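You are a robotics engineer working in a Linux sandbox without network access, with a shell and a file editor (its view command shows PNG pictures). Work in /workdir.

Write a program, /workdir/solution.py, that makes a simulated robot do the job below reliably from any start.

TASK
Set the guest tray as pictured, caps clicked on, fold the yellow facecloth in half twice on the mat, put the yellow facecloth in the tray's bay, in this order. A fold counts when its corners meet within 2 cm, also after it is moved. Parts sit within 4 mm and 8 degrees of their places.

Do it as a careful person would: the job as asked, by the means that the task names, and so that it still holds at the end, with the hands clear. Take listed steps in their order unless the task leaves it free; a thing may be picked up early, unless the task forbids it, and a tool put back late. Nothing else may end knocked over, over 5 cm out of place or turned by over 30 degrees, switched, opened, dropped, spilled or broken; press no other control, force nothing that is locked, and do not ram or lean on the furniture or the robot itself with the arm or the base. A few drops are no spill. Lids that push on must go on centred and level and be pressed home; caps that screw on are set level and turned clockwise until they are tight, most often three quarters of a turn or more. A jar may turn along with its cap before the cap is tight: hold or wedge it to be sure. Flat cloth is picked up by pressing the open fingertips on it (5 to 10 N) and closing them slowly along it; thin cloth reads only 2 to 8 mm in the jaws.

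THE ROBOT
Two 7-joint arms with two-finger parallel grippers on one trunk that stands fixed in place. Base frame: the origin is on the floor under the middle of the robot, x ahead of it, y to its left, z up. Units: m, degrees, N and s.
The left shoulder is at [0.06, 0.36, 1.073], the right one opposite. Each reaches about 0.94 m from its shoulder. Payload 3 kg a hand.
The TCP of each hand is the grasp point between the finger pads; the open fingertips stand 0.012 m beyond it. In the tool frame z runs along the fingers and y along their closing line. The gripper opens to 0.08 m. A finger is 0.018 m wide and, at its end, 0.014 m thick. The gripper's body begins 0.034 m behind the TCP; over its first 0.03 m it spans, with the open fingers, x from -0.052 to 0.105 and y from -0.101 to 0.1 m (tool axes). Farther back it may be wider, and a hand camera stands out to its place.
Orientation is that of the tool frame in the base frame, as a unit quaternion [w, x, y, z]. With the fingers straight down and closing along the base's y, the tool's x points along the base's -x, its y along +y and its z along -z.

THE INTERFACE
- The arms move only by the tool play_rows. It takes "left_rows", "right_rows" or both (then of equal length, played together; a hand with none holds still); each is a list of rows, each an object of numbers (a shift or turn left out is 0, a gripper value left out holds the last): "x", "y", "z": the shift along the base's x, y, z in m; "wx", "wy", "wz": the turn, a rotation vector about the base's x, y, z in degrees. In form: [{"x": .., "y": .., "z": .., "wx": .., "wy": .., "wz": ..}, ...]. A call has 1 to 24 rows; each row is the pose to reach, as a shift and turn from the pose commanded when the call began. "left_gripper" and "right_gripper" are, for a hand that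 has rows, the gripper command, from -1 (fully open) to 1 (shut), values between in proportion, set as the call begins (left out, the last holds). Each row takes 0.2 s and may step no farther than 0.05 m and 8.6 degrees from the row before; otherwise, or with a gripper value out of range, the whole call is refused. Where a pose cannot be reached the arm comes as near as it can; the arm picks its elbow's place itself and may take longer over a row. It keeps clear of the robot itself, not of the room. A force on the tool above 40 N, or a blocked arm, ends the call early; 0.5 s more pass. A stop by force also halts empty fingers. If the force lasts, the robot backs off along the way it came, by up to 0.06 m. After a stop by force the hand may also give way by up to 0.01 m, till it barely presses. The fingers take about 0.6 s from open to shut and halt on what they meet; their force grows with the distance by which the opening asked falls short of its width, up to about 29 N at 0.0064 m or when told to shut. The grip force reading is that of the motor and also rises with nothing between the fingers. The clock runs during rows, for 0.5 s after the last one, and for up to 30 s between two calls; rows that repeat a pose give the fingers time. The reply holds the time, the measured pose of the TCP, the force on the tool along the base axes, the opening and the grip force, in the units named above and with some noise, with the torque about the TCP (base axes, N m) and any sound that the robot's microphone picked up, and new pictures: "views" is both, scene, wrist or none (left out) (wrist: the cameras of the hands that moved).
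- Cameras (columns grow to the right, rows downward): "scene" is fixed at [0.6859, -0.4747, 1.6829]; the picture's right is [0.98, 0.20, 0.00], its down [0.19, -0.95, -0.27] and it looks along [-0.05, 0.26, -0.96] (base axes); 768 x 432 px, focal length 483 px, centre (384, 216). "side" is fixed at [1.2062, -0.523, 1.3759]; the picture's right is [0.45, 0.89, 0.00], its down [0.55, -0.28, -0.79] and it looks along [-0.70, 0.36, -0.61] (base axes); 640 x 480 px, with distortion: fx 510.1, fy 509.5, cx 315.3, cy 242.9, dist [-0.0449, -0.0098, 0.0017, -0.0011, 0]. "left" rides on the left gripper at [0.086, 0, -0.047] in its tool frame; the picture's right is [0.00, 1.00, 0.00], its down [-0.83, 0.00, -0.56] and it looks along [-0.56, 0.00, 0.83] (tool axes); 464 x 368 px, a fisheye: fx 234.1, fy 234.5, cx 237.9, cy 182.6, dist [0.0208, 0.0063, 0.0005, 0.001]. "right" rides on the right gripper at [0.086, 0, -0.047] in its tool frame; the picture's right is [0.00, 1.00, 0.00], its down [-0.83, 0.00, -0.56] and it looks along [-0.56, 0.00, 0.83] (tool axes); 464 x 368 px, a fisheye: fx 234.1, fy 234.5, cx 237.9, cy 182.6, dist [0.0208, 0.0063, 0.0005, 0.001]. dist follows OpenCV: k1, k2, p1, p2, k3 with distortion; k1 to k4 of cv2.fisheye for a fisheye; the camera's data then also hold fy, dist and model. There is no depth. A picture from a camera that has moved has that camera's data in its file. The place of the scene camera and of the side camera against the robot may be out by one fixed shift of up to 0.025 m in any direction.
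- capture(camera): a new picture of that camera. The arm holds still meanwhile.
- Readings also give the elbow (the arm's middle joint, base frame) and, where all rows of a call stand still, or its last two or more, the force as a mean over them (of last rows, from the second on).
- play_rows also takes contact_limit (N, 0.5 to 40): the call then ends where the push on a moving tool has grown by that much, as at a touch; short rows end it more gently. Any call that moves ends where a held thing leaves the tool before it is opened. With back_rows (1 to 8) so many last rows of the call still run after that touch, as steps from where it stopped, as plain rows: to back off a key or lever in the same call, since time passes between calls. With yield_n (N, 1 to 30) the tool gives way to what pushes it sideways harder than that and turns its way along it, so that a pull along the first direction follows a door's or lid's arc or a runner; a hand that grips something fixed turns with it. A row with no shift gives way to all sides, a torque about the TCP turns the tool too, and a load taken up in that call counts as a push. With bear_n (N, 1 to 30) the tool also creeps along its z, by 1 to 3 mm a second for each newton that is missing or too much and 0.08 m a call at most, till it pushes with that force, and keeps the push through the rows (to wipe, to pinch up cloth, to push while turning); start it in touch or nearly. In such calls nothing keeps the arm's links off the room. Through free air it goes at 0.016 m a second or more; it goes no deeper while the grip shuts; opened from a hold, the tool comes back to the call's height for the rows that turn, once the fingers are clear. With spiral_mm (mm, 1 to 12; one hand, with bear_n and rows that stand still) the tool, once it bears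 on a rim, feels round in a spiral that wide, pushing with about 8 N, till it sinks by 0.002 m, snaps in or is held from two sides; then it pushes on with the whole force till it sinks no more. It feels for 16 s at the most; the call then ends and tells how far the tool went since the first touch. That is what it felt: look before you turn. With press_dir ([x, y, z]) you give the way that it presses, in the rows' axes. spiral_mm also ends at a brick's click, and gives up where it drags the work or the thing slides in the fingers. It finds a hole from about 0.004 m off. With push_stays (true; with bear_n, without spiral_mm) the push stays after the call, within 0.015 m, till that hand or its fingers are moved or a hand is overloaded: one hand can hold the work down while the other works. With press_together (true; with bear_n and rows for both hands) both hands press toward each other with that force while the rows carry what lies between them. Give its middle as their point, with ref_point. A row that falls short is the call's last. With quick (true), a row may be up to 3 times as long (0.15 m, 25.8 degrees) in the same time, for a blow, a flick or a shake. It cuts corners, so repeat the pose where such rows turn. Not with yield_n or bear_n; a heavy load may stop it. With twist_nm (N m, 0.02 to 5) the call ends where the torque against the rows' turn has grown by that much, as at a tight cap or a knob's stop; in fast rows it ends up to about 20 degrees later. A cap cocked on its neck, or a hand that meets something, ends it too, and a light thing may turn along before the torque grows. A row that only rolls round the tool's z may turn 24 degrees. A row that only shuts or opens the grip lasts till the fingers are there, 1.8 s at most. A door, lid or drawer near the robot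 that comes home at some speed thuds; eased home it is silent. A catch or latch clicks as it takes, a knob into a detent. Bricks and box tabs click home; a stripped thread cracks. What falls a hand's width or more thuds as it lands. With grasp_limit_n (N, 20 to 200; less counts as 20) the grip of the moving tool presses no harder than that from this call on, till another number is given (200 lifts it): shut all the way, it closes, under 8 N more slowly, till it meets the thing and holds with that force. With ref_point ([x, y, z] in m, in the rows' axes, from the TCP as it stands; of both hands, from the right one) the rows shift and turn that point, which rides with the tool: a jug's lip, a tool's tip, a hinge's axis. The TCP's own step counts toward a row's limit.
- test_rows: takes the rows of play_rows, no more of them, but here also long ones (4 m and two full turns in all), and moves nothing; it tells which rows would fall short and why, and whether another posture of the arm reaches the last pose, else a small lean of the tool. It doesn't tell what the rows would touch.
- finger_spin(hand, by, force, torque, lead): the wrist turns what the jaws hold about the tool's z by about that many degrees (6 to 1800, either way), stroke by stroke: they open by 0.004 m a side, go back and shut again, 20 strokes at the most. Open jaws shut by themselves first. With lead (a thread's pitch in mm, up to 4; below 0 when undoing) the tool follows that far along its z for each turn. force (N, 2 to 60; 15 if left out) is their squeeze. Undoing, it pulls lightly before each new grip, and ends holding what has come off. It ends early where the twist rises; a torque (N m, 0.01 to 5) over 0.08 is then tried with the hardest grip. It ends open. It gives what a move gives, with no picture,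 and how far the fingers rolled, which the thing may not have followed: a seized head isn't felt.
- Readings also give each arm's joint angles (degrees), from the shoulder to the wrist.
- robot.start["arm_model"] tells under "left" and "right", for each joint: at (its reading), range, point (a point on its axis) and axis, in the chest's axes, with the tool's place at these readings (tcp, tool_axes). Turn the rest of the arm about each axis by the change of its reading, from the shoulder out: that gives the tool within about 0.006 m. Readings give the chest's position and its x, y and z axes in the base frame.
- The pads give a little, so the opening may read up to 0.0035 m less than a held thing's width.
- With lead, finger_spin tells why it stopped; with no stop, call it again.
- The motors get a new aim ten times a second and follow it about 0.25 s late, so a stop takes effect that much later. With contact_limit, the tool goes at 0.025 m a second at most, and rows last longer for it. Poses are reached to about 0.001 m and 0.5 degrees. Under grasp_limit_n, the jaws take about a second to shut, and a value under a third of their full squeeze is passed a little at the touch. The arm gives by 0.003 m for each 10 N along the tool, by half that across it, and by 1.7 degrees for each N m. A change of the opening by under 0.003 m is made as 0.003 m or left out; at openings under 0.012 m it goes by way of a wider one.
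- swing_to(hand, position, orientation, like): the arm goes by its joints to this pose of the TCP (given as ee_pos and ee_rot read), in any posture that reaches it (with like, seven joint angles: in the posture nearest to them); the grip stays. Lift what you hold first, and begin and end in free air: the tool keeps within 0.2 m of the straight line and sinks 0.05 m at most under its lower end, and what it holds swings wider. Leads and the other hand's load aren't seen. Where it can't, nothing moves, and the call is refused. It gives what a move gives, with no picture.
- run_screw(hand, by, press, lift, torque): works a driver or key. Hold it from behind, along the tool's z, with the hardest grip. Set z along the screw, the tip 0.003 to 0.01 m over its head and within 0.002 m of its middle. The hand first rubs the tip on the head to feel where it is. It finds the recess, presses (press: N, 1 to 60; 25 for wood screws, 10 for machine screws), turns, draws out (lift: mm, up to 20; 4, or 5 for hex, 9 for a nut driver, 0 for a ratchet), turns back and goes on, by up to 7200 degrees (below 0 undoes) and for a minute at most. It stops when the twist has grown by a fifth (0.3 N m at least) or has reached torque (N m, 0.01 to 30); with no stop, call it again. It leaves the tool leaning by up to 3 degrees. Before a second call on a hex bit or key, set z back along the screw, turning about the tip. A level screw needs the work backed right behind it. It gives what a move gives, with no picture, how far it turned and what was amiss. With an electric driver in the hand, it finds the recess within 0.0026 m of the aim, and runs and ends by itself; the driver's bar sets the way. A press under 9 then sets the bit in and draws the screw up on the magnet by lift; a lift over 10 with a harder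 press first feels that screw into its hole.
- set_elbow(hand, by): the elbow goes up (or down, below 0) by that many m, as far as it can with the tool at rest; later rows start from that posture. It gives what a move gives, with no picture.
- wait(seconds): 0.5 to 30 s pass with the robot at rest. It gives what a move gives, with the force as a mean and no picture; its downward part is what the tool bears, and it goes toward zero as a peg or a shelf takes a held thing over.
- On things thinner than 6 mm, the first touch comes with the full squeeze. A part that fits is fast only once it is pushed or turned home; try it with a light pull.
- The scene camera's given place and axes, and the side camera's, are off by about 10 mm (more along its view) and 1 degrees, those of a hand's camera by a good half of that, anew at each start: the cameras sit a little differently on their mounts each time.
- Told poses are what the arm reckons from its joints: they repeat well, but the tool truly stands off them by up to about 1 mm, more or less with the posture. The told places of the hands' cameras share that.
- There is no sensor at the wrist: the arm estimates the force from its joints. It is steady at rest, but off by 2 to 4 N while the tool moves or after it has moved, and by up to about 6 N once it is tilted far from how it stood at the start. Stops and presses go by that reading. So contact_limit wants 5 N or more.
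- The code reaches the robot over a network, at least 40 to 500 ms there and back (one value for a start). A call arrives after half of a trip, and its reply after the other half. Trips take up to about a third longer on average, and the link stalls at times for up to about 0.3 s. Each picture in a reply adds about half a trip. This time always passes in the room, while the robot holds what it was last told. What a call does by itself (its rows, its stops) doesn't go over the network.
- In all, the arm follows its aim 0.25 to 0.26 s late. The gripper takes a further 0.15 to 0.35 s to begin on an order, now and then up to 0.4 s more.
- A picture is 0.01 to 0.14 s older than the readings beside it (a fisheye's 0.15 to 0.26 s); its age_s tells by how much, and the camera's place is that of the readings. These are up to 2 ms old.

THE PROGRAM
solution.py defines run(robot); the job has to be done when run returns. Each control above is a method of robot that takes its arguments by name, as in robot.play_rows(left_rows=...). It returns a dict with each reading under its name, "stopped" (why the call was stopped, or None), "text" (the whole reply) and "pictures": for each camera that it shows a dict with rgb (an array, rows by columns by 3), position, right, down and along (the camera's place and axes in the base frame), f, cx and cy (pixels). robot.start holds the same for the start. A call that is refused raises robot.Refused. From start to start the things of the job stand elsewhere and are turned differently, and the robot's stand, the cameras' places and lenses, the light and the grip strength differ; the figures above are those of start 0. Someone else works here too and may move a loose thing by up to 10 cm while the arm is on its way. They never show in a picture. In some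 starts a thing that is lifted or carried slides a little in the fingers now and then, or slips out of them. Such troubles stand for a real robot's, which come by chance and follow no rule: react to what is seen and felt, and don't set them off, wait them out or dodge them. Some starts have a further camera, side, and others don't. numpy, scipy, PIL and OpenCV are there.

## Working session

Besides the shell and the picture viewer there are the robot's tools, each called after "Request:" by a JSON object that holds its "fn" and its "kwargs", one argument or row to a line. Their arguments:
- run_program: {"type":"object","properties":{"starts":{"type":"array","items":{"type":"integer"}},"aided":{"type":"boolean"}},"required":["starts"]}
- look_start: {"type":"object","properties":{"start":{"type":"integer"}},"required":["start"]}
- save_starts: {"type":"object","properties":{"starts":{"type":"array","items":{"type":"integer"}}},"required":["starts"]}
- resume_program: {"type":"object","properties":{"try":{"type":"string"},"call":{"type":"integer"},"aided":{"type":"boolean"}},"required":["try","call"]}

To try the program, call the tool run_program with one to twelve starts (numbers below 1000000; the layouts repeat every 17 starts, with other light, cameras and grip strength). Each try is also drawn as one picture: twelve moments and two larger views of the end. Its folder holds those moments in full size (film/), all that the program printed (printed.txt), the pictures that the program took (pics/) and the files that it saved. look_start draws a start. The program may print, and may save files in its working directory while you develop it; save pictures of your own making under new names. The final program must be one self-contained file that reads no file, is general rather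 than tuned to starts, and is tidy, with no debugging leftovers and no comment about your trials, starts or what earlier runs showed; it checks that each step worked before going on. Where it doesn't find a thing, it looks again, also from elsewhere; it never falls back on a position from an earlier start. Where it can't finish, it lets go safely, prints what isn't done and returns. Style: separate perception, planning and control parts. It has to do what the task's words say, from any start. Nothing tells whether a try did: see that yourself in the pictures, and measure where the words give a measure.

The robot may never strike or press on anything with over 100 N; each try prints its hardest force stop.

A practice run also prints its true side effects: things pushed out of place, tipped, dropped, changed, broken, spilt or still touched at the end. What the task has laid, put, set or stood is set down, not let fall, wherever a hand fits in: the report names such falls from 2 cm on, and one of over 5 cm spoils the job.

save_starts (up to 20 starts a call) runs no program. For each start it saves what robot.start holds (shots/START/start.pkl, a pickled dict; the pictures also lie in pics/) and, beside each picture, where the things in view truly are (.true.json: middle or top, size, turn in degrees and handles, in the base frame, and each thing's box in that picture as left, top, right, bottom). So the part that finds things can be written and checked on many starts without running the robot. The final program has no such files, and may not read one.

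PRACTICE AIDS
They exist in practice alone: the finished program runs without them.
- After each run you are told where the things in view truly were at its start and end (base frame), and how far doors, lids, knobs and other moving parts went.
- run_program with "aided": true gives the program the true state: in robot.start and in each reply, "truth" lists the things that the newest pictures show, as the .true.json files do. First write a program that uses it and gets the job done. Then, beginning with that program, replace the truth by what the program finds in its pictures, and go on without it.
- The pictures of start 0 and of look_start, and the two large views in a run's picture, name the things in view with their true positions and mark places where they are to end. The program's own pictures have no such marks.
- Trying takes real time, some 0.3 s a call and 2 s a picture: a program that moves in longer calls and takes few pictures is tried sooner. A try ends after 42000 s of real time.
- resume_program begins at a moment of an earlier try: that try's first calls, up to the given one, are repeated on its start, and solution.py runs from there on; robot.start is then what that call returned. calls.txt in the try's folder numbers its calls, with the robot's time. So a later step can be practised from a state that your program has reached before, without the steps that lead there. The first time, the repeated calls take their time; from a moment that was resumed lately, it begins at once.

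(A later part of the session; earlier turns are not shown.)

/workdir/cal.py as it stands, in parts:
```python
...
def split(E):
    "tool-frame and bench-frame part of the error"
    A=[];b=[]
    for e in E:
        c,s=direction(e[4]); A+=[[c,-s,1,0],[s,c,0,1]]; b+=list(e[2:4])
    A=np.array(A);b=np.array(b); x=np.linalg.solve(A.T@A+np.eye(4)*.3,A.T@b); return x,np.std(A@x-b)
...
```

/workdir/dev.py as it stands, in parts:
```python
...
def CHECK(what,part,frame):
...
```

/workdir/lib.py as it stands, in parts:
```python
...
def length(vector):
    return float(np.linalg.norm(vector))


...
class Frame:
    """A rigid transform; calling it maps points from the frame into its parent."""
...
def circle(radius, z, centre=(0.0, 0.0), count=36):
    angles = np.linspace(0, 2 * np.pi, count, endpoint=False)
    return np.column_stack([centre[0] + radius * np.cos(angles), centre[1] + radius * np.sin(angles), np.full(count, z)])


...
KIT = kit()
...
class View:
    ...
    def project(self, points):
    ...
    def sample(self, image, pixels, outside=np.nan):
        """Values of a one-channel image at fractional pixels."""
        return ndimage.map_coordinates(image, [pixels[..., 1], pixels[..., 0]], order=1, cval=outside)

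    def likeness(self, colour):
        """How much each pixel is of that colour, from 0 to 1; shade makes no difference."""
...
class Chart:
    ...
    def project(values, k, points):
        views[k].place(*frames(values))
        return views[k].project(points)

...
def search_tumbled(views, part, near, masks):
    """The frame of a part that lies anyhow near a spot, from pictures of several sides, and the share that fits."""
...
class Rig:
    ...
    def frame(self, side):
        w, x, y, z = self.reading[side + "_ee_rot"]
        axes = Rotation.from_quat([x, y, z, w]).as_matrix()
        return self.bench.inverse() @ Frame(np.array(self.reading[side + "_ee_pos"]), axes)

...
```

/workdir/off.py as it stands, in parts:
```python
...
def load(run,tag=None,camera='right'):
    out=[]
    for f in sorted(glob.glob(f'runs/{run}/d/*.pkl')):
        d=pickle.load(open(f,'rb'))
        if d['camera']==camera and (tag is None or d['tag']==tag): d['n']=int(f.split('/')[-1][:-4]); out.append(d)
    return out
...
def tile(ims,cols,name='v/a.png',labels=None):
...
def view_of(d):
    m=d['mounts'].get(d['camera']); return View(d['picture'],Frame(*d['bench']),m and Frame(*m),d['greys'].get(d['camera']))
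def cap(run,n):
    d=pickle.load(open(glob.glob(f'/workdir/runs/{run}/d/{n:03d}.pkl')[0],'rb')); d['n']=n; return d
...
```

```bash
cd /workdir && sed -n 294,326p runs/044_start87/log.txt | cut -c1-220; echo ....; sed -n 403,470p runs/044_start87/log.txt | cut -c1-200
```

```text
> move pink cap True [ 0.      0.      0.0165 45.      0.      0.    ] 0.0460 [0.0822 0.127 ]
 #134 n=14 t=327.4 {'right_gripper': -0.15} r [0.6948, -0.3412, 0.8367] F[0.2, -0.1, 0.0] w45.5 g0  
    miss r [-0.6  0.3  0.2] [0.1 0.  0.1]
 #135 capture right move pink cap
> CHECK seen pink cap err mm [-0.9  0.1  0.5] yaw 13.1 tilt est 0.0 true 0
 #136 n=5 t=332.1 {'contact_limit': 10} r [0.695, -0.3414, 0.7559] F[-0.4, 0.8, 0.5] w45.5 g0  
    miss r [-0.1  0.5 -0.6] [-0.   0.1  0.1]
 #137 n=5 t=334.6 {'right_gripper': 1.0} r [0.6949, -0.3415, 0.756] F[-0.5, 0.7, 0.5] w0.0 g34  
    miss r [-0.2  0.4 -0.5] [-0.   0.1  0.1]
 #138 n=1 t=335.6  r [0.6949, -0.3415, 0.756] F[-0.6, 0.7, 0.4] w0.0 g34  
    miss r [-0.2  0.4 -0.5] [-0.   0.1  0.1]
 #139 n=5 t=338.0 {'right_gripper': -0.15} r [0.6949, -0.3415, 0.756] F[-0.6, 0.8, 0.4] w46.2 g0  
    miss r [-0.2  0.4 -0.5] [-0.   0.1  0.1]
 #140 n=5 t=339.9  r [0.6947, -0.341, 0.8357] F[-0.3, 0.1, 0.0] w46.2 g0  
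    miss r [-0.2  0.5 -0.3] [ 0.1 -0.1  0. ]
 #141 n=14 t=343.6 {'right_gripper': -1.0} r [0.6774, -0.3386, 0.9525] F[1.3, 0.9, 1.0] w79.9 g0  
    miss r [ 0.   0.  -0.4] [-0.2  0.1 -0. ]
 #142 n=14 t=347.2 {'right_gripper': -1.0} r [0.652, -0.3348, 0.953] F[1.8, 0.3, -0.5] w79.9 g0  
    miss r [-0.3  0.4  0.1] [-0.1  0.1 -0.2]
 #143 capture right move pink cap
> seek pink cap
 #144 n=8 t=350.4 {'right_gripper': -1.0} r [0.6606, -0.3307, 0.8808] F[1.5, 0.1, 0.9] w79.9 g0  
    miss r [-0.4  0.3 -0.7] [-0.1 -0.1  0.2]
 #145 capture right seek pink cap
 #146 n=19 t=355.6 {'right_gripper': -1.0} r [0.6228, -0.359, 0.8871] F[0.7, -0.6, -0.5] w79.9 g0  
    miss r [ 0.1  0.3 -0. ] [-0.1 -0.1  0.1]
 #147 capture right seek pink cap
 #148 n=18 t=360.6 {'right_gripper': -1.0} r [0.625, -0.2994, 0.887] F[1.8, -1.1, 0.6] w79.9 g0  
    miss r [ 0.2  0.7 -0.1] [-0.3  0.   0.1]
 #149 capture right seek pink cap
> mouth pink cap 0.4000 0.5626
> M tumbled pink cap 0.9000 [ 0.225 -0.166  0.016] 176
> CHECK tumbled pink cap err mm [-0.4  0.1 -0.1] yaw -45.0 tilt est 176.1 true 0
....
> move pink cap False [  -0.0019   -0.0007    0.0008  200.     -165.        0.    ] 0.0500 [ 0.3194 -0.0566]
 #187 n=12 t=453.6 {'right_gripper': -0.25} r [0.7222, -0.2046, 0.8869] F[0.4, 1.1, 0.0] w49.5 g0  
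    miss r [0.3 0.3 0.2] [-0.2  0.4 -0. ]
 #188 n=12 t=456.8 {'right_gripper': -0.25} r [0.7307, -0.2169, 0.8353] F[0.5, 0.6, 0.1] w49.5 g0  
    miss r [ 0.1  0.4 -0.9] [-0.1  0.2  0.1]
 #189 capture right move pink cap
> CHECK seen pink cap err mm [-0.8  0.6  0.3] yaw 51.2 tilt est 170.4 true 180
 #190 n=1 t=458.6  r [0.7306, -0.2171, 0.8345] F[1.0, -0.2, 0.0] w49.5 g0  
    miss r [ 0.   0.1 -0.8] [-0.2  0.2  0.1]
 #191 n=4 t=462.6 {'contact_limit': 10} r [0.7305, -0.2167, 0.7563] F[0.3, 0.4, -0.5] w49.5 g0  
    miss r [-0.1  0.5  0.1] [-0.1  0.1 -0.1]
 #192 n=5 t=464.8 {'right_gripper': 1.0} r [0.7304, -0.2168, 0.7558] F[0.2, 0.1, -0.5] w23.4 g44  
    miss r [-0.2  0.4 -0.4] [-0.2  0.2 -0.1]
 #193 n=1 t=465.8  r [0.7304, -0.2168, 0.7558] F[0.1, 0.2, -0.7] w23.4 g44  
    miss r [-0.2  0.4 -0.4] [-0.2  0.2 -0.1]
 #194 n=16 t=470.0  r [0.7354, -0.2214, 0.7862] F[2.2, 1.2, 2.0] w23.4 g44  
    miss r [ 0.6  1.  -0.4] [-0.1  0.2  0.1]
 #195 n=2 t=471.8 {'contact_limit': 7} r [0.7353, -0.2224, 0.7619] F[1.9, 0.9, 2.1] w23.4 g44  
    miss r [ 0.5 -0.  -0.7] [-0.2  0.1  0.1]
 #196 n=5 t=473.8 {'right_gripper': 0.225} r [0.7353, -0.2224, 0.7619] F[2.0, 0.9, 2.0] w31.4 g0  
    miss r [ 0.5 -0.  -0.7] [-0.1  0.2  0.1]
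 #197 n=3 t=475.3  r [0.7355, -0.2225, 0.8069] F[2.7, 1.0, 1.0] w31.4 g0  
    miss r [ 0.2 -0.1 -0. ] [ 0.1 -0.2 -0. ]
 #198 n=20 t=480.2 {'right_gripper': -1.0} r [0.6904, -0.2219, 0.9521] F[1.1, 1.0, 0.1] w79.9 g0  
    miss r [-0.3  0.2 -0.8] [-0.1 -0.  -0. ]
 #199 capture right move pink cap
> seek pink cap
 #200 n=7 t=483.1 {'right_gripper': -1.0} r [0.767, -0.242, 0.8807] F[1.0, 0.5, 1.8] w79.9 g0  
    miss r [ 0.2  0.6 -0.8] [ 0.   0.1 -0.1]
 #201 capture right seek pink cap
 #202 n=19 t=488.4 {'right_gripper': -1.0} r [0.732, -0.275, 0.8863] F[0.4, 0.7, 0.2] w79.9 g0  
    miss r [-0.1  0.1 -0.8] [-0.2 -0.1  0.2]
 #203 capture right seek pink cap
 #204 n=17 t=493.2 {'right_gripper': -1.0} r [0.7279, -0.2155, 0.8862] F[0.3, 0.7, 0.1] w79.9 g0  
    miss r [ 0.6  0.5 -0.9] [-0.1 -0.1  0.3]
 #205 capture right seek pink cap
> mouth pink cap 0.4000 1.1756
> M tumbled pink cap 0.8900 [ 0.33  -0.078  0.017] 164
> CHECK tumbled pink cap err mm [-1.2  0.7  0.6] yaw 27.2 tilt est 164.3 true 180
> move pink cap False [  -0.0019   -0.0007    0.0008  200.     -165.        0.    ] 0.0500 [ 0.3194 -0.0566]
 #206 n=14 t=498.5 {'right_gripper': -0.25} r [0.7386, -0.2321, 0.8851] F[0.5, 0.5, 0.6] w50.2 g0  
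    miss r [ 0.1  0.4 -1.1] [-0.2  0.1  0. ]
 #207 n=13 t=502.0 {'right_gripper': -0.25} r [0.7464, -0.2443, 0.8359] F[1.6, -0.3, 0.2] w50.2 g0  
    miss r [ 0.3  0.3 -0.6] [-0.4 -0.   0. ]
 #208 capture right move pink cap
> CHECK seen pink cap err mm [-1.3  1.1  0.6] yaw 16.1 tilt est 164.3 true 180
> move pink cap False [  -0.0019   -0.0007    0.0008  200.     -165.        0.    ] 0.0500 [ 0.3194 -0.0566]
 #209 n=3 t=504.6 {'right_gripper': -0.25} r [0.7463, -0.2443, 0.8359] F[0.5, 0.3, -0.1] w50.2 g0  
    miss r [ 0.3 -0.2 -0.6] [-0.3  0.4  0.3]
 #210 capture right move pink cap
> CHECK seen pink cap err mm [-1.2  1.2  0.6] yaw 5.4 tilt est 164.3 true 180
> move pink cap False [  -0.0019   -0.0007    0.0008  200.     -165.        0.    ] 0.0500 [ 0.3194 -0.0566]
 #211 n=3 t=507.3 {'right_gripper': -0.25} r [0.7463, -0.2437, 0.8358] F[0.5, 0.3, 0.7] w50.2 g0  
    miss r [ 0.2  0.2 -0.7] [-0.3  0.3  0. ]
 #212 capture right move pink cap
> CHECK seen pink cap err mm [-1.1  0.9  0.6] yaw 0.8 tilt est 164.3 true 180
 #213 n=1 t=509.2  r [0.7465, -0.2438, 0.8352] F[0.4, -0.1, -0.3] w50.2 g0  
    miss r [ 0.4  0.3 -0.6] [-0.3  0.1 -0. ]
 #214 n=4 t=513.2 {'contact_limit': 10} r [0.746, -0.2442, 0.756] F[0.8, 0.5, 0.6] w50.2 g0  
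    miss r [-0.1 -0.1 -0.5] [-0.3  0.1 -0.1]
 #215 n=5 t=515.4 {'right_gripper': 1.0} r [0.746, -0.2442, 0.756] F[0.9, 0.5, 0.3] w22.8 g44  
    miss r [-0.1 -0.1 -0.5] [-0.3  0.1 -0.1]
 #216 n=1 t=516.4  r [0.746, -0.2442, 0.756] F[0.7, 0.5, 0.5] w22.8 g44  
    miss r [-0.1 -0.1 -0.5] [-0.3  0.1 -0.1]
 #217 n=14 t=520.2  r [0.735, -0.2223, 0.7866] F[3.1, 0.4, 0.4] w22.8 g44  
    miss r [ 0.1  0.4 -0.2] [-0.4  0.2 -0. ]
 #218 n=2 t=522.0 {'contact_limit': 7} r [0.735, -0.2226, 0.7622] F[1.0, 0.3, -0.1] w22.8 g43  
    miss r [ 0.1  0.1 -0.6] [-0.4  0.   0.1]
```

```bash
cd /workdir && sed -n 150,435p src/c_find.py
```

```text
        band = (distance > 0.002) & (distance < 0.008)
        if shape.hollow:
            return contrast((distance < 0) & (distance > -0.004), band | (np.abs(distance + 0.009) < 0.003))
        return contrast(distance < 0, band)

    images = [view.likeness(part.colour) if part.colour else np.clip(view.white_ridges, 0, 1) for view in views]
    seen = np.mean([chart.of(view, image * (1 - mask), z) for view, image, mask in zip(views, images, masks)], axis=0)
    return chart.matches([(seen, weights)], shape.radius + 0.012, [0] if shape.is_round else np.arange(0, 180, 10), count, shape.half[1])


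def search_part(view, part, support):
    """Places in a picture where the part may stand, as (share that fits, frame), the best first.

    support(xy) is the height of what it would stand on.
    """
    fits = [fit_part([view], part, Frame.level(*xy, support(xy), yaw))
            for score, xy, yaw in patches([view], part, BENCH_CHART, min(part.shape.height, 0.062), 3) if score > 0.15]
    return sorted(((share, frame) for frame, share in fits), key=lambda entry: -entry[0])


def postures(shape, point, yaw):
    """Frames in which a shape may have come to rest with a patch of its colour at that point."""
    turns = [(yaw, 0, 0)] + [turn for tilt in (-55, -22, 22, 55) for turn in ((yaw, tilt, 0), (yaw, 0, tilt))]
    if shape.is_round:
        turns += [(way, 90, 0) for way in range(0, 360, 20)]
    heights = (0.01, 0.064) if shape.label else (shape.height * (1 if shape is DISH else 0.5),)
    return [Frame(point - height * axes[:, 2], axes) for axes in Rotation.from_euler("ZYX", turns, degrees=True).as_matrix()
            for height in heights]


def hollowness(views, part, frame, z):
    """How uneven a round part's end face at that height looks; undecided if it faces no camera."""
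    outward = frame.axes[:, 2] * (1 if z else -1)
    sights = [view.frame.origin - frame([0, 0, z]) for view in views]
    facing = [sight @ outward / length(sight) for sight in sights]
    if max(facing) < 0.25:
        return HOLLOW
    view = views[int(np.argmax(facing))]
    pixels = view.project(frame(np.vstack([circle(share * part.shape.radius, z) for share in (0.25, 0.5, 0.7, 0.85)])))
    return sum(np.ptp(np.percentile(view.sample(image, pixels, 0), [12, 88])) for image in (view.light, view.likeness(part.colour)))


def mouth_put_right(views, part, frame):
    """A cap or a pot has the same outline either way round: tell its open end by the hollow."""
    mouth, other = (hollowness(views, part, frame, z) for z in (MOUTH[part.shape], part.shape.height - MOUTH[part.shape]))
    NOTE("mouth", part.name, mouth, other)
    return frame if mouth >= other else frame @ Frame.of_step([0, 0, part.shape.height, 0, np.pi, 0])


def search_tumbled(views, part, near, masks):
    """The frame of a part that lies anyhow near a spot, from pictures of several sides, and the share that fits."""
    chart = Chart(near - 0.08, near + 0.08, 0.002)
    _, xy, yaw, z = max(((*patches(views, part, chart, z, 1, masks)[0], z) for z in np.arange(0.01, 0.09, 0.005)),
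                        key=lambda patch: patch[0])
    fits = [fit_part(views, part, frame, ANYHOW, (10, 6, 4)) for frame in postures(part.shape, np.array([*xy, z]), yaw)]
    fits = [fit_part(views, part, frame, ANYHOW, (4, 3, 2, 2)) for frame, _ in sorted(fits, key=lambda fit: -fit[1])[:5]]
    frame, share = max(fits, key=lambda fit: fit[1])
    if part.shape in MOUTH:
        frame = mouth_put_right(views, part, frame)
    if part.shape.is_round:
        frame = Frame(frame.origin, Rotation.from_euler("ZY", [heading(frame.axes[:, 2]), frame.tilt], degrees=True).as_matrix())
    return frame, share


def fit_tray(view, frame, hidden=None):
    """Refine where the tray is. Returns its frame and the share of its rims in sight that fits."""
    def rims(_, placed):
        return [(rim, view.shows(placed(rim)) & (hidden is None or view.sample(hidden, view.project(placed(rim)), 1) == 0))
                for rim in TRAY_RIMS]

    return fit_lines([view], lambda _: view.ridges, rims, frame, (0.01, 0.01, 0, 0, 0, 0.05), (5, 3, 2), ridge=True)


def search_tray(view, support):
    """The tray's likeliest frame in a picture that shows most of it, and the share that fits."""
    chart = Chart((-0.35, -0.25), (0.75, 0.3), 0.003)

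    def rims(x, y):
        walls = np.abs(box_distance(np.abs(x) - 0.085, y, (0.085, TRAY_HALF_WIDTH))) < 0.003
        return contrast(walls, np.zeros_like(walls))

    def body(x, y):
        distance = box_distance(x, y, (0.172, TRAY_HALF_WIDTH))
        return contrast(distance < 0, (distance > 0.004) & (distance < 0.02))

    wood = view.likeness("wood")
    layers = [(chart.of(view, wood, TRAY_WALL), body), (chart.of(view, np.clip(view.ridges, 0, 1) * wood, TRAY_WALL), rims)]
    fits = []
    for _, middle, yaw in chart.matches(layers, 0.22, np.arange(-40, 41, 2), 2, 0.02):
        xy = middle - 0.085 * direction(yaw)
        fits.append(fit_tray(view, Frame.level(*xy, support(middle), yaw)))
    return max(fits, key=lambda fit: fit[1])


def silhouette(view, points):
    """The pixels that the hull of these points covers."""
    mask = np.zeros(view.light.shape, np.uint8)
    cv2.fillConvexPoly(mask, cv2.convexHull(np.round(view.project(points)).astype(np.int32)), 1)
    return mask


def cloth_mask(view):
    """The pixels of the cloth, with its white stripes. Strong light pales it, but never to the tint of wood."""
    redness, yellowness = np.moveaxis(view.chroma - view.grey, 2, 0)
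    paled = (redness > -0.07) & (yellowness > np.maximum(0.28 + 2.3 * redness, 0.36))
    yellow = (view.likeness("yellow") > 0.78) | paled
    if yellow.any():
        yellow &= view.light > np.percentile(view.light[yellow], 70) - 0.8
    yellow = cv2.morphologyEx(yellow.astype(np.uint8), cv2.MORPH_OPEN, disc(2))
    count, labels, stats, _ = cv2.connectedComponentsWithStats(cv2.morphologyEx(yellow, cv2.MORPH_CLOSE, disc(9)))
    return labels == 1 + np.argmax(stats[1:, cv2.CC_STAT_AREA]) if count > 1 else labels > 0


def disc(radius):
    return cv2.getStructuringElement(cv2.MORPH_ELLIPSE, (2 * radius + 1,) * 2)


class Scene:
    """What is known of the bench: the tray, the loose and the placed parts, and what else is in the way."""

    def __init__(self):
        self.tray = None
        self.loose = {}
        self.placed = {}
        self.cloth = np.zeros((0, 3))
        self.clutter = np.zeros((0, 3))

    @staticmethod
    def ground(xy):
        return MAT_TOP * (box_distance(*np.transpose(xy), MAT_HALF) < 0)

    def over_tray(self, xy, margin=0.0):
        x, y, _ = self.tray.local(with_height(xy, 0)).T
        return box_distance(x - np.mean(TRAY_ENDS), y, (0.17, TRAY_HALF_WIDTH)) < margin

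    def support(self, xy):
        """The height of the table, the mat or the tray's floor there."""
        return np.where(self.over_tray(xy), TRAY_FLOOR - self.tray.local(with_height(xy, 0)).T[2], self.ground(xy))

    def place_of(self, part):
        """Where a part belongs: in its holder, or squarely on the part that bears it."""
        if part.base in self.placed:
            return self.tray @ self.placed[part.base] @ Frame.level(0, 0, part.place[2] - part.base.place[2], 0)
        return self.tray @ Frame.level(*part.place, 0)

    def frames(self):
        return {**self.loose, **{part: self.tray @ frame for part, frame in self.placed.items()}}

    def expect_tray(self, xy, yaw):
        """Stand the tray on its feet there; with one end on the mat it slopes a little."""
        near, far = (self.ground(xy + x * direction(yaw)) for x in TRAY_FEET)
        slope = (far - near) / (TRAY_FEET[1] - TRAY_FEET[0])
        self.tray = Frame.level(*xy, near - slope * TRAY_FEET[0], yaw) @ Frame.of_step([0, 0, 0, 0, -slope, 0])

    def covered(self, view, colour=None):
        """The pixels that show the known parts, or those of one colour."""
        mask = np.zeros(view.light.shape, np.uint8)
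        for part, frame in self.frames().items():
            if colour in (None, part.colour):
                mask |= silhouette(view, frame(part.shape.skin))
        return mask

    def misleading(self, view, part):
        """The pixels in which something else may be taken for the part."""
        mask = 1 - silhouette(view, WORK_AREA)
        if part.colour in (None, "cream"):
            return mask | self.covered(view) | cloth_mask(view)
        return mask | self.covered(view, part.colour)

    def see_tray(self, view):
        """Update the tray from a picture; tells whether it was found."""
        frame, share = fit_tray(view, self.tray, self.covered(view)) if self.tray else (None, 0.0)
        if share < 0.6:
            frame, share = max((frame, share), search_tray(view, self.ground), key=lambda fit: fit[1])
        NOTE("tray share", share)
        if share >= 0.45:
            self.expect_tray(frame.xy, frame.yaw)
        return share >= 0.45

    def tray_stays(self, view):
        """Whether a close picture shows the tray where it is thought to be."""
        frame, share = fit_tray(view, self.tray, self.covered(view))
        NOTE("tray stays", share, frame(TRAY_HOLDERS) - self.tray(TRAY_HOLDERS))
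        return share > 0.25 and length(frame(TRAY_HOLDERS) - self.tray(TRAY_HOLDERS)) < 0.004

    def see_placed(self, view, part, lenience=0.0):
        """Update a part that should be in its place; tells whether it is. If it is seen beside that, it is loose again."""
        place = self.place_of(part)
        frame, share = fit_part([view], part, place, above=SHOWS_ABOVE[part.shape])
        error = place.inverse() @ frame
        NOTE("see_placed", part.name, share, error.xy, error.yaw)
        if share < SHARE_IN_PLACE[part.shape]:
            return False
        self.forget(part)
        if length(error.xy) < LEEWAY[part.shape] + lenience and abs(error.yaw) < 5:
            self.placed[part] = self.tray.inverse() @ frame
        else:
            self.loose[part] = frame
        return part in self.placed

    def forget(self, part):
        self.loose.pop(part, None)
        self.placed.pop(part, None)

    def see_cloth(self, view):
        """Update the area that the cloth covers; tells whether it was found."""
        xy = MAT_CHART.xy[MAT_CHART.of(view, cloth_mask(view), 0.015) > 0.5]
        self.cloth = np.column_stack([xy, np.full(len(xy), 0.05)])
        return len(xy) * MAT_CHART.cell ** 2 > 0.008

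    def _is_other_part(self, view, part, frame):
        """Whether a match lies on a taller part that is known to be there."""
        middle = tuple(view.project(frame([0, 0, part.shape.height])))
        return any(cv2.pointPolygonTest(cv2.convexHull(view.project(place(other.shape.skin)).astype(np.float32)),
                                        middle, False) > 0
                   for other, place in self.frames().items()
                   if other is not part and other.shape.height > 1.5 * part.shape.height and other.colour == part.colour)

    def _find(self, view, part):
        """The part's best match in a picture, as (share that fits, frame), or None."""
        if part in self.loose and view.shows(self.loose[part].origin):
            frame, share = fit_part([view], part, self.loose[part])
            if share >= 0.75 * part.shape.sure and length(frame.xy - self.loose[part].xy) < (0.008 if share >= part.shape.sure else 0.004):
                return share, frame
        matches = [(share, frame) for share, frame in search_part(view, part, self.support)
                   if share >= part.shape.sure and not self._is_other_part(view, part, frame)]
        return matches[0] if matches else None

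    def survey(self, views):
        """Find all parts that are not placed anew, each from the picture that shows it best."""
        self.loose = {}
        for part in KIT:
            matches = [(share - 0.5 * length(frame.xy - view.frame.xy), frame) for view in views
                       if part not in self.placed and (match := self._find(view, part)) for share, frame in [match]]
            if matches:
                self.loose[part] = max(matches, key=lambda match: match[0])[1]
        self.clutter = np.vstack([self._clutter(view, views) for view in views])

    def see_part(self, view, part):
        """Update a loose part from a picture; tells whether it was found."""
        match = self._find(view, part)
        if match:
            self.loose[part] = match[1]
        return match is not None

    def suspects(self, views, part):
        """Spots where something like the part shows, the likeliest first."""
        spots = [self.loose.pop(part).xy] if part in self.loose else []
        found = [patch for view in views for z in (0.02, 0.045)
                 for patch in patches([view], part, BENCH_CHART, z, 3, [self.misleading(view, part)])]
        for score, xy, _ in sorted(found, key=lambda patch: -patch[0]):
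            if score > 0.15 and all(length(xy - spot) > 0.06 for spot in spots):
                spots.append(xy)
        return spots

    def see_tumbled(self, views, part, near):
        """Update a part that may lie anyhow near a spot; tells whether it was found."""
        frame, share = search_tumbled(views, part, near, [self.misleading(view, part) for view in views])
        NOTE("M tumbled", part.name, round(share, 2), frame.origin.round(3), round(frame.tilt))
        if frame.tilt < UPRIGHT and abs(frame.origin[2] - self.support(frame.xy)) < 0.003:
            frame, _ = fit_part(views, part, Frame.level(*frame.xy, self.support(frame.xy), frame.yaw))
        if share >= 0.95 * part.shape.sure and -0.004 < frame(part.shape.skin)[:, 2].min() < 0.06:
            self.loose[part] = frame
        return part in self.loose

    def see_changes(self, view):
        """Update the loose parts that have plainly been moved."""
        for part in self.loose:
            match = self._find(view, part)
            if match and match[0] > max(0.85, part.shape.sure) and length(match[1].xy - self.loose[part].xy) > 0.008:
                NOTE("moved", part.name, match[0], self.loose[part].xy, match[1].xy)
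                self.loose[part] = match[1]

    def _clutter(self, view, views):
        """Points on the edges of unknown things, for the cells that this picture sees most steeply."""
        known = silhouette(view, self.tray(np.vstack(TRAY_RIMS + [TRAY_RIMS[k] * [1, 1, 0] for k in (0, 1)])))
        for part, frame in self.loose.items():
            known |= silhouette(view, frame(part.shape.skin))
        smooth = cv2.GaussianBlur(view.light, (0, 0), 0.8)
        edges = np.hypot(cv2.Sobel(smooth, -1, 1, 0), cv2.Sobel(smooth, -1, 0, 1)) > 0.42
        chart = BENCH_CHART.of(view, edges & (cv2.dilate(known, disc(6)) == 0), 0.015) > 0.5
        chart = cv2.morphologyEx(cv2.morphologyEx(chart.astype(np.uint8), cv2.MORPH_CLOSE, disc(6)), cv2.MORPH_OPEN, disc(3))
        xy = BENCH_CHART.xy[chart > 0]
        steepest = np.argmin([np.linalg.norm(xy - other.frame.xy, axis=1) for other in views], axis=0) == views.index(view)
        xy = xy[steepest & (xy[:, 0] > MAT_HALF[0] + 0.03) & (xy[:, 1] > TABLE_FRONT + 0.015) & (xy[:, 1] < 0.16)]
        return np.vstack([np.column_stack([xy[::3], np.full(len(xy[::3]), z)]) for z in (0.008, 0.022)])
```

```bash
cd /workdir && sed -n 1,30p src/c_find.py; cat > a26.py <<'E'
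import glob,re
for r in sorted(glob.glob('runs/0[2-4]*')):
    try: L=open(r+'/log.txt').read().split('\n')
    except: continue
    for i,l in enumerate(L):
        if l.startswith('> mouth') and 'cap' in l and L[i+2].startswith('> CHECK tumbled'):
            c=[x for x in L[i-8:i] if 'capture' in x]
            print(r[5:],c[-1].split()[0],l[8:],'|',L[i+2].split('yaw')[1])
E
python a26.py | awk '{k=$1; n[k]++; if(n[k]<=5) print}' | cut -c1-110
```

```text
# ======================================================================================
# Perception: the mat, the tray and the parts
# ======================================================================================

ON_TABLE, ANYHOW = (0.01, 0.01, 0, 0, 0, 0.2), (0.02, 0.02, 0.02, 0.4, 0.4, 0.4)
UPRIGHT = 8
MOUTH, HOLLOW = {CAP: 0.0, POT: POT.height}, 0.4
SHOWS_ABOVE = {BOTTLE: 0.05, CAP: 0.004, POT: 0.015, LID: 0.007, DISH: 0.0, REST: 0.011, SOAP: 0.004}
SHARE_IN_PLACE = {BOTTLE: 0.5, CAP: 0.5, POT: 0.4, LID: 0.18, DISH: 0.45, REST: 0.4, SOAP: 0.5}
LEEWAY = {BOTTLE: 0.004, CAP: 0.004, POT: 0.004, LID: 0.004, DISH: 0.003, REST: 0.003, SOAP: 0.0025}
BENCH_CHART = Chart((TABLE_END, TABLE_FRONT - 0.02), (0.68, 0.2), 0.002)
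WORK_AREA = resample(rectangle(0.43, 0.198, 0.01, (0.25, -0.012)), 0.02)
MAT_CHART = Chart((-0.28, -0.28), (0.4, 0.24), 0.006)


def find_bench(views):
    """Roughly where the mat lies with the tray beside it, from pictures placed in the base frame."""
    chart = Chart((0.0, -0.8), (1.3, 0.8), 0.01)
    green, wood = (np.max([chart.of(view, view.likeness(colour), TABLE_HEIGHT) for view in views], axis=0)
                   for colour in ("mat", "wood"))
    tray_middle = TRAY_BESIDE_MAT + [np.mean(TRAY_ENDS), 0]

    def mat_weights(x, y):
        distance = box_distance(x, y, MAT_HALF)
        return contrast((distance < 0) & (distance > -0.07), (distance > 0) & (distance < 0.04))

    def tray_weights(x, y):
        distance = box_distance(x - tray_middle[0], y - tray_middle[1], (0.17, TRAY_HALF_WIDTH))
039_start0 #151 pink cap [None, -0.005287647247314453] |  -52.5 tilt est 0.0 true 0
039_start11 #161 pink cap [None, 0.01059103012084961] |  -59.7 tilt est 0.0 true 0
039_start6 #196 cream cap [None, 0.02558612823486328] |  72.9 tilt est 0.0 true 0
039_start6 #225 orange cap [None, 0.043231964111328125] |  -62.1 tilt est 0.0 true 0
039_start8 #157 pink cap [None, 0.015027523040771484] |  49.1 tilt est 0.0 true 0
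039_start8 #189 cream cap [None, 0.008756637573242188] |  18.0 tilt est 10.5 true 7
039_start9 #593 cream cap [None, None] |  -1.1 tilt est 34.7 true 0
039_start9 #651 cream cap [None, None] |  14.9 tilt est 40.1 true 0
039_start9 #669 cream cap [0.5363073348999023, None] |  49.1 tilt est 112.6 true 0
039_start9 #890 cream cap [None, 0.2863497734069824] |  -2.4 tilt est 65.1 true 0
040_start1 #157 pink cap 0.4000 0.0470 |  -49.0 tilt est 0.0 true 0
040_start1 #206 orange cap 0.9886 1.1623 |  -89.6 tilt est 88.7 true 90
040_start1 #224 orange cap 0.5814 0.9506 |  -90.0 tilt est 90.7 true 90
040_start1 #267 orange cap 0.4000 1.8136 |  17.2 tilt est 174.1 true 27
040_start1 #287 orange cap 2.0486 0.7398 |  -88.7 tilt est 90.9 true 90
040_start7 #195 orange cap 0.4000 1.4219 |  -60.3 tilt est 179.4 true 180
040_start7 #218 orange cap 2.2659 0.6750 |  -88.3 tilt est 91.1 true 90
040_start7 #236 orange cap 0.4000 0.3359 |  48.8 tilt est 0.0 true 0
040_start9 #173 teal cap 0.4000 0.3377 |  0.3 tilt est 0.0 true 0
041_start47 #175 orange cap 0.4000 0.3328 |  9.0 tilt est 0.0 true 0
041_start48 #152 pink cap 0.4000 0.3328 |  -10.8 tilt est 0.0 true 0
042_start56 #342 teal cap 0.4000 0.4452 |  84.4 tilt est 174.8 true 0
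042_start56 #360 teal cap 0.4000 3.0154 |  -4.3 tilt est 170.0 true 0
042_start56 #374 teal cap 0.4000 2.9226 |  6.8 tilt est 173.7 true 0
042_start56 #397 teal cap 1.5911 0.9207 |  87.6 tilt est 85.9 true 90
042_start56 #417 teal cap 0.4000 0.4468 |  14.8 tilt est 176.5 true 0
042_start57 #146 pink cap 0.4000 0.0797 |  -89.4 tilt est 0.0 true 0
042_start59 #164 cream cap 1.4921 0.4000 |  38.9 tilt est 136.6 true 142
042_start59 #182 cream cap 0.4000 1.3182 |  1.9 tilt est 135.9 true 136
042_start59 #199 cream cap 1.0887 0.4000 |  24.6 tilt est 119.8 true 137
042_start59 #223 cream cap 0.2122 0.4114 |  -88.9 tilt est 88.3 true 90
042_start59 #234 cream cap 0.4219 0.1962 |  -89.3 tilt est 89.9 true 90
043_start73 #190 teal cap 0.4000 0.4581 |  86.0 tilt est 174.0 true 0
043_start73 #213 teal cap 1.6764 0.4000 |  -88.8 tilt est 95.0 true 90
043_start73 #234 teal cap 0.4000 0.2139 |  -33.8 tilt est 0.0 true 0
044_start101 #224 orange cap 0.4000 0.9033 |  86.6 tilt est 94.1 true 90
044_start101 #716 orange cap 0.4000 0.8683 |  89.7 tilt est 95.3 true 90
044_start101 #756 orange cap 0.9242 0.4000 |  87.3 tilt est 97.8 true 90
044_start85 #226 pink cap 1.6075 1.0462 |  89.7 tilt est 91.8 true 90
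044_start85 #251 pink cap 0.4000 1.4687 |  62.7 tilt est 178.2 true 39
044_start85 #270 pink cap 0.3499 1.8872 |  -89.2 tilt est 91.2 true 90
044_start85 #290 pink cap 0.4000 0.1016 |  -16.7 tilt est 0.0 true 0
044_start87 #149 pink cap 0.4000 0.5626 |  -45.0 tilt est 176.1 true 0
044_start87 #168 pink cap 0.4379 0.5549 |  89.2 tilt est 88.0 true 90
044_start87 #186 pink cap 0.4000 1.2315 |  54.0 tilt est 170.4 true 180
044_start87 #205 pink cap 0.4000 1.1756 |  27.2 tilt est 164.3 true 180
044_start87 #228 pink cap 0.4000 1.3028 |  -0.1 tilt est 163.9 true 180
044_start93 #162 cream cap 0.4000 0.2106 |  55.0 tilt est 0.0 true 0
```

```bash
cd /workdir && cat pic.py; cat off.py | head -60; python pic.py 44_87:145 44_87:147 44_87:149 44_87:164 44_87:166 44_87:168
```

```text
"pic.py run_start:n[+k] ... : the k-th capture at or after call n"
from off import *
import os
ims=[];L=[]
for a in sys.argv[1:]:
    r,n=a.split(':'); r='%03d_start%s'%(int(r.split('_')[0]),r.split('_')[1]); n,*k=n.split('+')
    N=sorted(int(os.path.basename(f)[:-4]) for f in glob.glob(f'runs/{r}/d/*.pkl')); n=[x for x in N if x>=int(n)][int(k[0]) if k else 0]
    ims.append(cap(r,n)['picture']['rgb']); L.append(f'{r} #{n}')
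tile(ims,3,labels=L)
"offline helpers"
import glob,pickle,numpy as np,cv2,importlib,sys
import lib; from lib import *
def load(run,tag=None,camera='right'):
    out=[]
    for f in sorted(glob.glob(f'runs/{run}/d/*.pkl')):
        d=pickle.load(open(f,'rb'))
        if d['camera']==camera and (tag is None or d['tag']==tag): d['n']=int(f.split('/')[-1][:-4]); out.append(d)
    return out
def true_bench(k):
    import tr; m=tr.truth(k%17)['mat']; return Frame.level(*m['top'][:2],.74,m['yaw'])
def ortho(v,xr,yr,z,res=.0005,img=None,frame=None):
    X,Y=np.meshgrid(np.arange(xr[0],xr[1],res),np.arange(yr[1],yr[0],-res)); P=np.stack([X,Y,X*0+z],-1)
    if frame is not None: P=frame(P)
    uv=v.project(P).astype(np.float32); return cv2.remap(v.rgb if img is None else img,uv[...,0],uv[...,1],cv2.INTER_CUBIC)
def tile(ims,cols,name='v/a.png',labels=None):
    H=max(i.shape[0] for i in ims); W=max(i.shape[1] for i in ims); out=np.zeros((H*-(-len(ims)//cols),W*cols,3),np.uint8)
    for k,i in enumerate(ims):
        if i.dtype!=np.uint8: i=np.clip(i*255,0,255).astype(np.uint8)
        if i.ndim==2: i=np.dstack([i]*3)
        i=i.copy()
        if labels: cv2.putText(i,str(labels[k]),(3,12),0,.42,(0,0,0),3); cv2.putText(i,str(labels[k]),(3,12),0,.42,(255,255,0),1)
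        out[k//cols*H:k//cols*H+i.shape[0],k%cols*W:k%cols*W+i.shape[1]]=i
    cv2.imwrite(name,out[:,:,::-1])
NAMES={'teal bottle':'shampoo bottle','pink bottle':'lotion bottle','cream bottle':'shower gel bottle','orange bottle':'bath oil bottle','soap':'guest soap'}
def true_parts(k):
    import json; b=true_bench(k); out={}
    for c in('scene','side'):
        T=json.load(open(f'/workdir/shots/{k%17}/pics/000_{c}.true.json'))['things']; caps=[x for x in T if x['name']=='bottle cap']
        for p in KIT:
            if p.shape is CAP: t=[caps[KIT.index(p)-4]] if len(caps)==4 else []
            else: t=[x for x in T if x['name']==NAMES.get(p.name,p.name)]
            if t: out.setdefault(p,Frame.level(*b.local(t[0]['centre'])[:2],0,t[0]['yaw']-b.yaw))
    return out
np.set_printoptions(suppress=True,precision=2,linewidth=200)

def view_of(d):
    m=d['mounts'].get(d['camera']); return View(d['picture'],Frame(*d['bench']),m and Frame(*m),d['greys'].get(d['camera']))
def cap(run,n):
    d=pickle.load(open(glob.glob(f'/workdir/runs/{run}/d/{n:03d}.pkl')[0],'rb')); d['n']=n; return d
lib.NOTE=lambda *a:None
```

View /workdir/v/a.png

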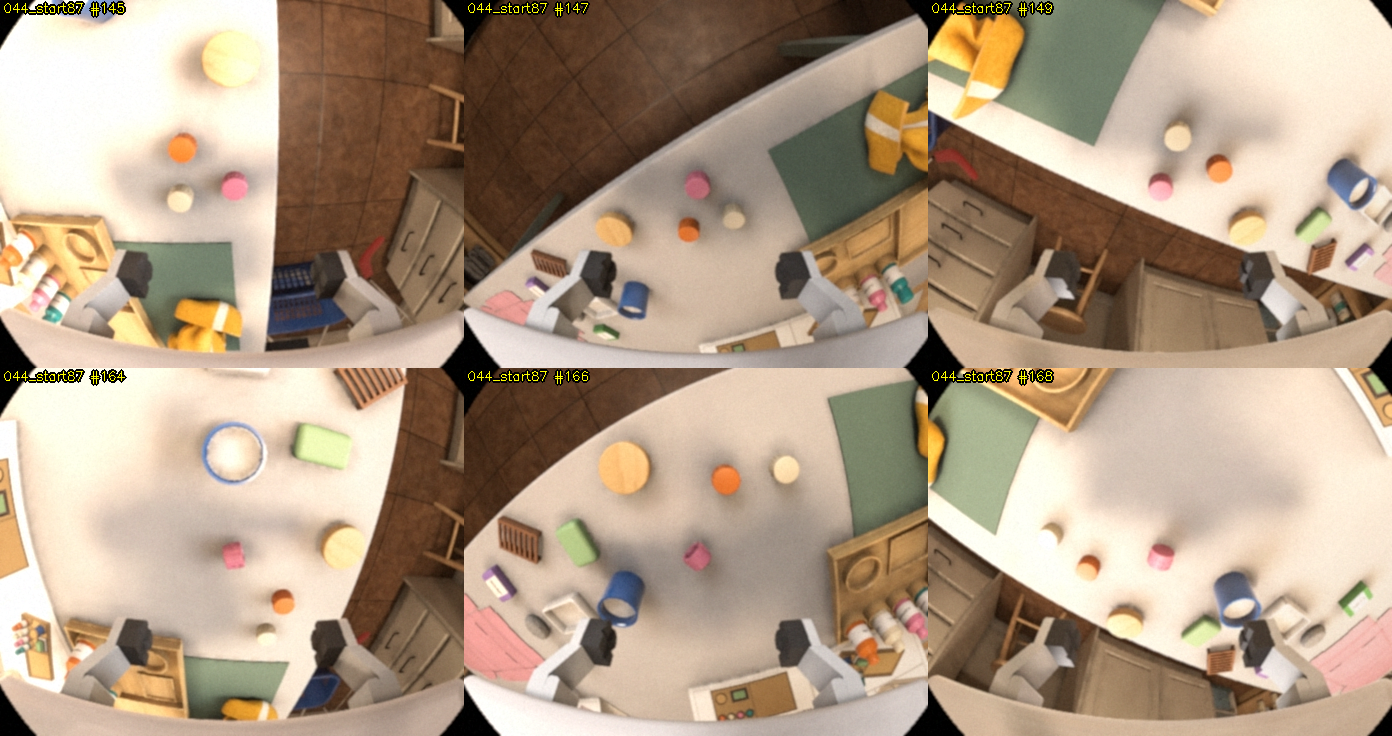

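```bash
cd /workdir && cat py; cat > a27.py <<'E'
from off import *
import re,os
cases=[]
for r in sorted(glob.glob('runs/04*')):
    try: L=open(r+'/log.txt').read().split('\n')
    except: continue
    n=0
    for i,l in enumerate(L):
        if l.startswith('> mouth') and 'cap' in l and L[i+2].startswith('> CHECK tumbled') and n<4:
            c=[int(x.split()[0][1:]) for x in L[i-14:i] if 'capture' in x][-3:]; n+=1
            xy=np.array(L[i+1].split('[')[1].split(']')[0].split(),float)[:2]
            part=[p for p in KIT if p.name in l][0]
            try: V=[view_of(cap(r[5:],k)) for k in c]
            except Exception as e: continue
            f,s=search_tumbled(V,part,xy,[0*v.light for v in V])
            cases.append((r[5:],c,KIT.index(part),(f.origin,f.axes),L[i+2].split()[-1]))
pickle.dump(cases,open('/tmp/mouth.pkl','wb'))
ims=[];lab=[]
for r,c,k,f,t in cases:
    f=Frame(*f)
    if not 60<f.tilt<120: continue
    row=[]
    for n in c:
        v=view_of(cap(r,n)); p=v.project(f([0,0,.0085])); M=np.array([[3,0,60-3*p[0]],[0,3,60-3*p[1]]],float)
        im=cv2.warpAffine(v.rgb,M,(120,120),flags=cv2.INTER_CUBIC); q=M@[*v.project(f([0,0,0])),1]; cv2.circle(im,tuple(q.astype(int)),1,(0,0,255),-1); row.append(im)
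    ims.append(np.hstack(row)); lab.append(f'{r} {c[-1]}')
tile(ims,4,labels=lab)
E
time ./py a27.py
```

```text
#!/bin/bash
cd /workdir; PYTHONPATH=/workdir:$PYTHONPATH exec python "$@"
real	0m12.523s
user	0m12.271s
sys	0m0.163s
```

View /workdir/v/a.png

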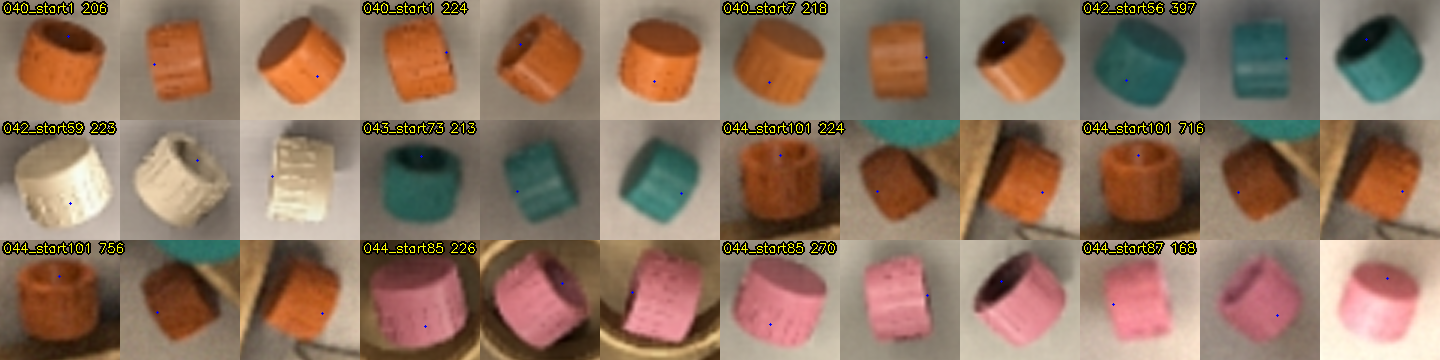

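```bash
cd /workdir && cat > a28.py <<'E'
from off import *
cases=pickle.load(open('/tmp/mouth.pkl','rb'))
def hol(views,part,frame,z,shares):
    outward = frame.axes[:, 2] * (1 if z else -1)
    sights = [view.frame.origin - frame([0, 0, z]) for view in views]
    facing = [sight @ outward / length(sight) for sight in sights]
    if max(facing) < 0.25: return ' -- '
    view = views[int(np.argmax(facing))]
    pixels = view.project(frame(np.vstack([circle(share * part.shape.radius, z) for share in shares])))
    return '%.2f/%.2f'%tuple(np.ptp(np.percentile(view.sample(image, pixels, 0), [8, 92])) for image in (view.light, view.likeness(part.colour)))
for r,c,k,f,t in cases:
    f=Frame(*f); V=[view_of(cap(r,n)) for n in c]
    print(r,c[-1],KIT[k].colour,round(f.tilt),t,*['|  '+hol(V,KIT[k],f,0,s)+' '+hol(V,KIT[k],f,.017,s) for s in((.25,.5,.7,.85),(.15,.35,.55,.7),(.1,.25,.4,.55))])
E
./py a28.py
```

```text
040_start1 157 pink 1 0 |   --  0.05/0.01 |   --  0.04/0.00 |   --  0.03/0.00
040_start1 206 orange 89 90 |  0.81/0.49 0.41/0.71 |  0.55/0.24 0.20/0.50 |  0.34/0.11 0.11/0.28
040_start1 224 orange 91 90 |  0.57/0.47 0.22/0.48 |  0.38/0.33 0.07/0.24 |  0.28/0.27 0.04/0.14
040_start1 267 orange 174 27 |  1.47/0.60  --  |  1.30/0.60  --  |  1.06/0.70  -- 
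040_start7 195 orange 179 180 |  1.27/0.30  --  |  0.98/0.27  --  |  0.60/0.32  -- 
040_start7 218 orange 91 90 |  1.55/0.91 0.21/0.58 |  1.09/0.93 0.09/0.40 |  0.81/0.93 0.06/0.27
040_start7 236 orange 3 0 |   --  0.18/0.25 |   --  0.10/0.00 |   --  0.08/0.00
040_start9 173 teal 3 0 |   --  0.21/0.25 |   --  0.14/0.00 |   --  0.09/0.00
041_start47 175 orange 2 0 |   --  0.21/0.21 |   --  0.12/0.00 |   --  0.09/0.00
041_start48 152 pink 3 0 |   --  0.17/0.26 |   --  0.09/0.18 |   --  0.06/0.13
042_start56 342 teal 175 0 |  0.23/0.32  --  |  0.13/0.27  --  |  0.10/0.22  -- 
042_start56 360 teal 170 0 |  2.26/0.99  --  |  2.10/0.99  --  |  1.48/0.99  -- 
042_start56 374 teal 174 0 |  2.13/0.98  --  |  1.95/0.99  --  |  1.18/0.99  -- 
042_start56 397 teal 86 90 |  1.01/0.75 0.31/0.72 |  0.66/0.70 0.16/0.54 |  0.34/0.80 0.07/0.36
042_start57 146 pink 3 0 |   --  0.12/0.03 |   --  0.05/0.00 |   --  0.04/0.00
042_start59 164 cream 136 142 |  0.97/0.69  --  |  0.64/0.82  --  |  0.24/0.85  -- 
042_start59 182 cream 136 136 |  0.87/0.61  --  |  0.58/0.61  --  |  0.10/0.50  -- 
042_start59 199 cream 137 137 |  0.85/0.48  --  |  0.42/0.47  --  |  0.10/0.31  -- 
042_start59 223 cream 88 90 |  0.38/0.13 0.21/0.08 |  0.39/0.07 0.12/0.07 |  0.42/0.08 0.09/0.05
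043_start73 190 teal 174 0 |  0.24/0.33  --  |  0.13/0.22  --  |  0.11/0.18  -- 
043_start73 213 teal 96 90 |  1.05/0.83  --  |  0.76/0.65  --  |  0.52/0.38  -- 
043_start73 234 teal 1 0 |   --  0.14/0.27 |   --  0.06/0.00 |   --  0.04/0.00
044_start101 224 orange 94 90 |  0.53/0.46  --  |  0.50/0.56  --  |  0.53/0.55  -- 
044_start101 716 orange 95 90 |  0.50/0.49  --  |  0.55/0.42  --  |  0.58/0.45  -- 
044_start101 756 orange 98 90 |  0.59/0.53  --  |  0.52/0.42  --  |  0.59/0.42  -- 
044_start85 226 pink 92 90 |  0.76/0.99 0.47/0.79 |  0.59/0.91 0.29/0.54 |  0.45/0.31 0.23/0.36
044_start85 251 pink 178 39 |  1.26/0.28  --  |  0.88/0.35  --  |  0.75/0.40  -- 
044_start85 270 pink 91 90 |  1.32/0.76 0.18/0.31 |  0.96/0.75 0.10/0.08 |  0.58/0.77 0.09/0.01
044_start85 290 pink 1 0 |   --  0.11/0.04 |   --  0.09/0.00 |   --  0.07/0.00
044_start87 149 pink 176 0 |  0.21/0.53  --  |  0.09/0.38  --  |  0.06/0.28  -- 
044_start87 168 pink 88 90 |  0.25/0.41 0.28/0.25 |  0.13/0.22 0.24/0.11 |  0.11/0.18 0.20/0.10
044_start87 186 pink 169 180 |  0.84/0.54  --  |  0.89/0.49  --  |  0.83/0.59  -- 
044_start87 205 pink 164 180 |  0.86/0.54  --  |  0.88/0.49  --  |  0.82/0.59  -- 
044_start93 162 cream 4 0 |   --  0.07/0.27 |   --  0.04/0.09 |   --  0.03/0.07
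```

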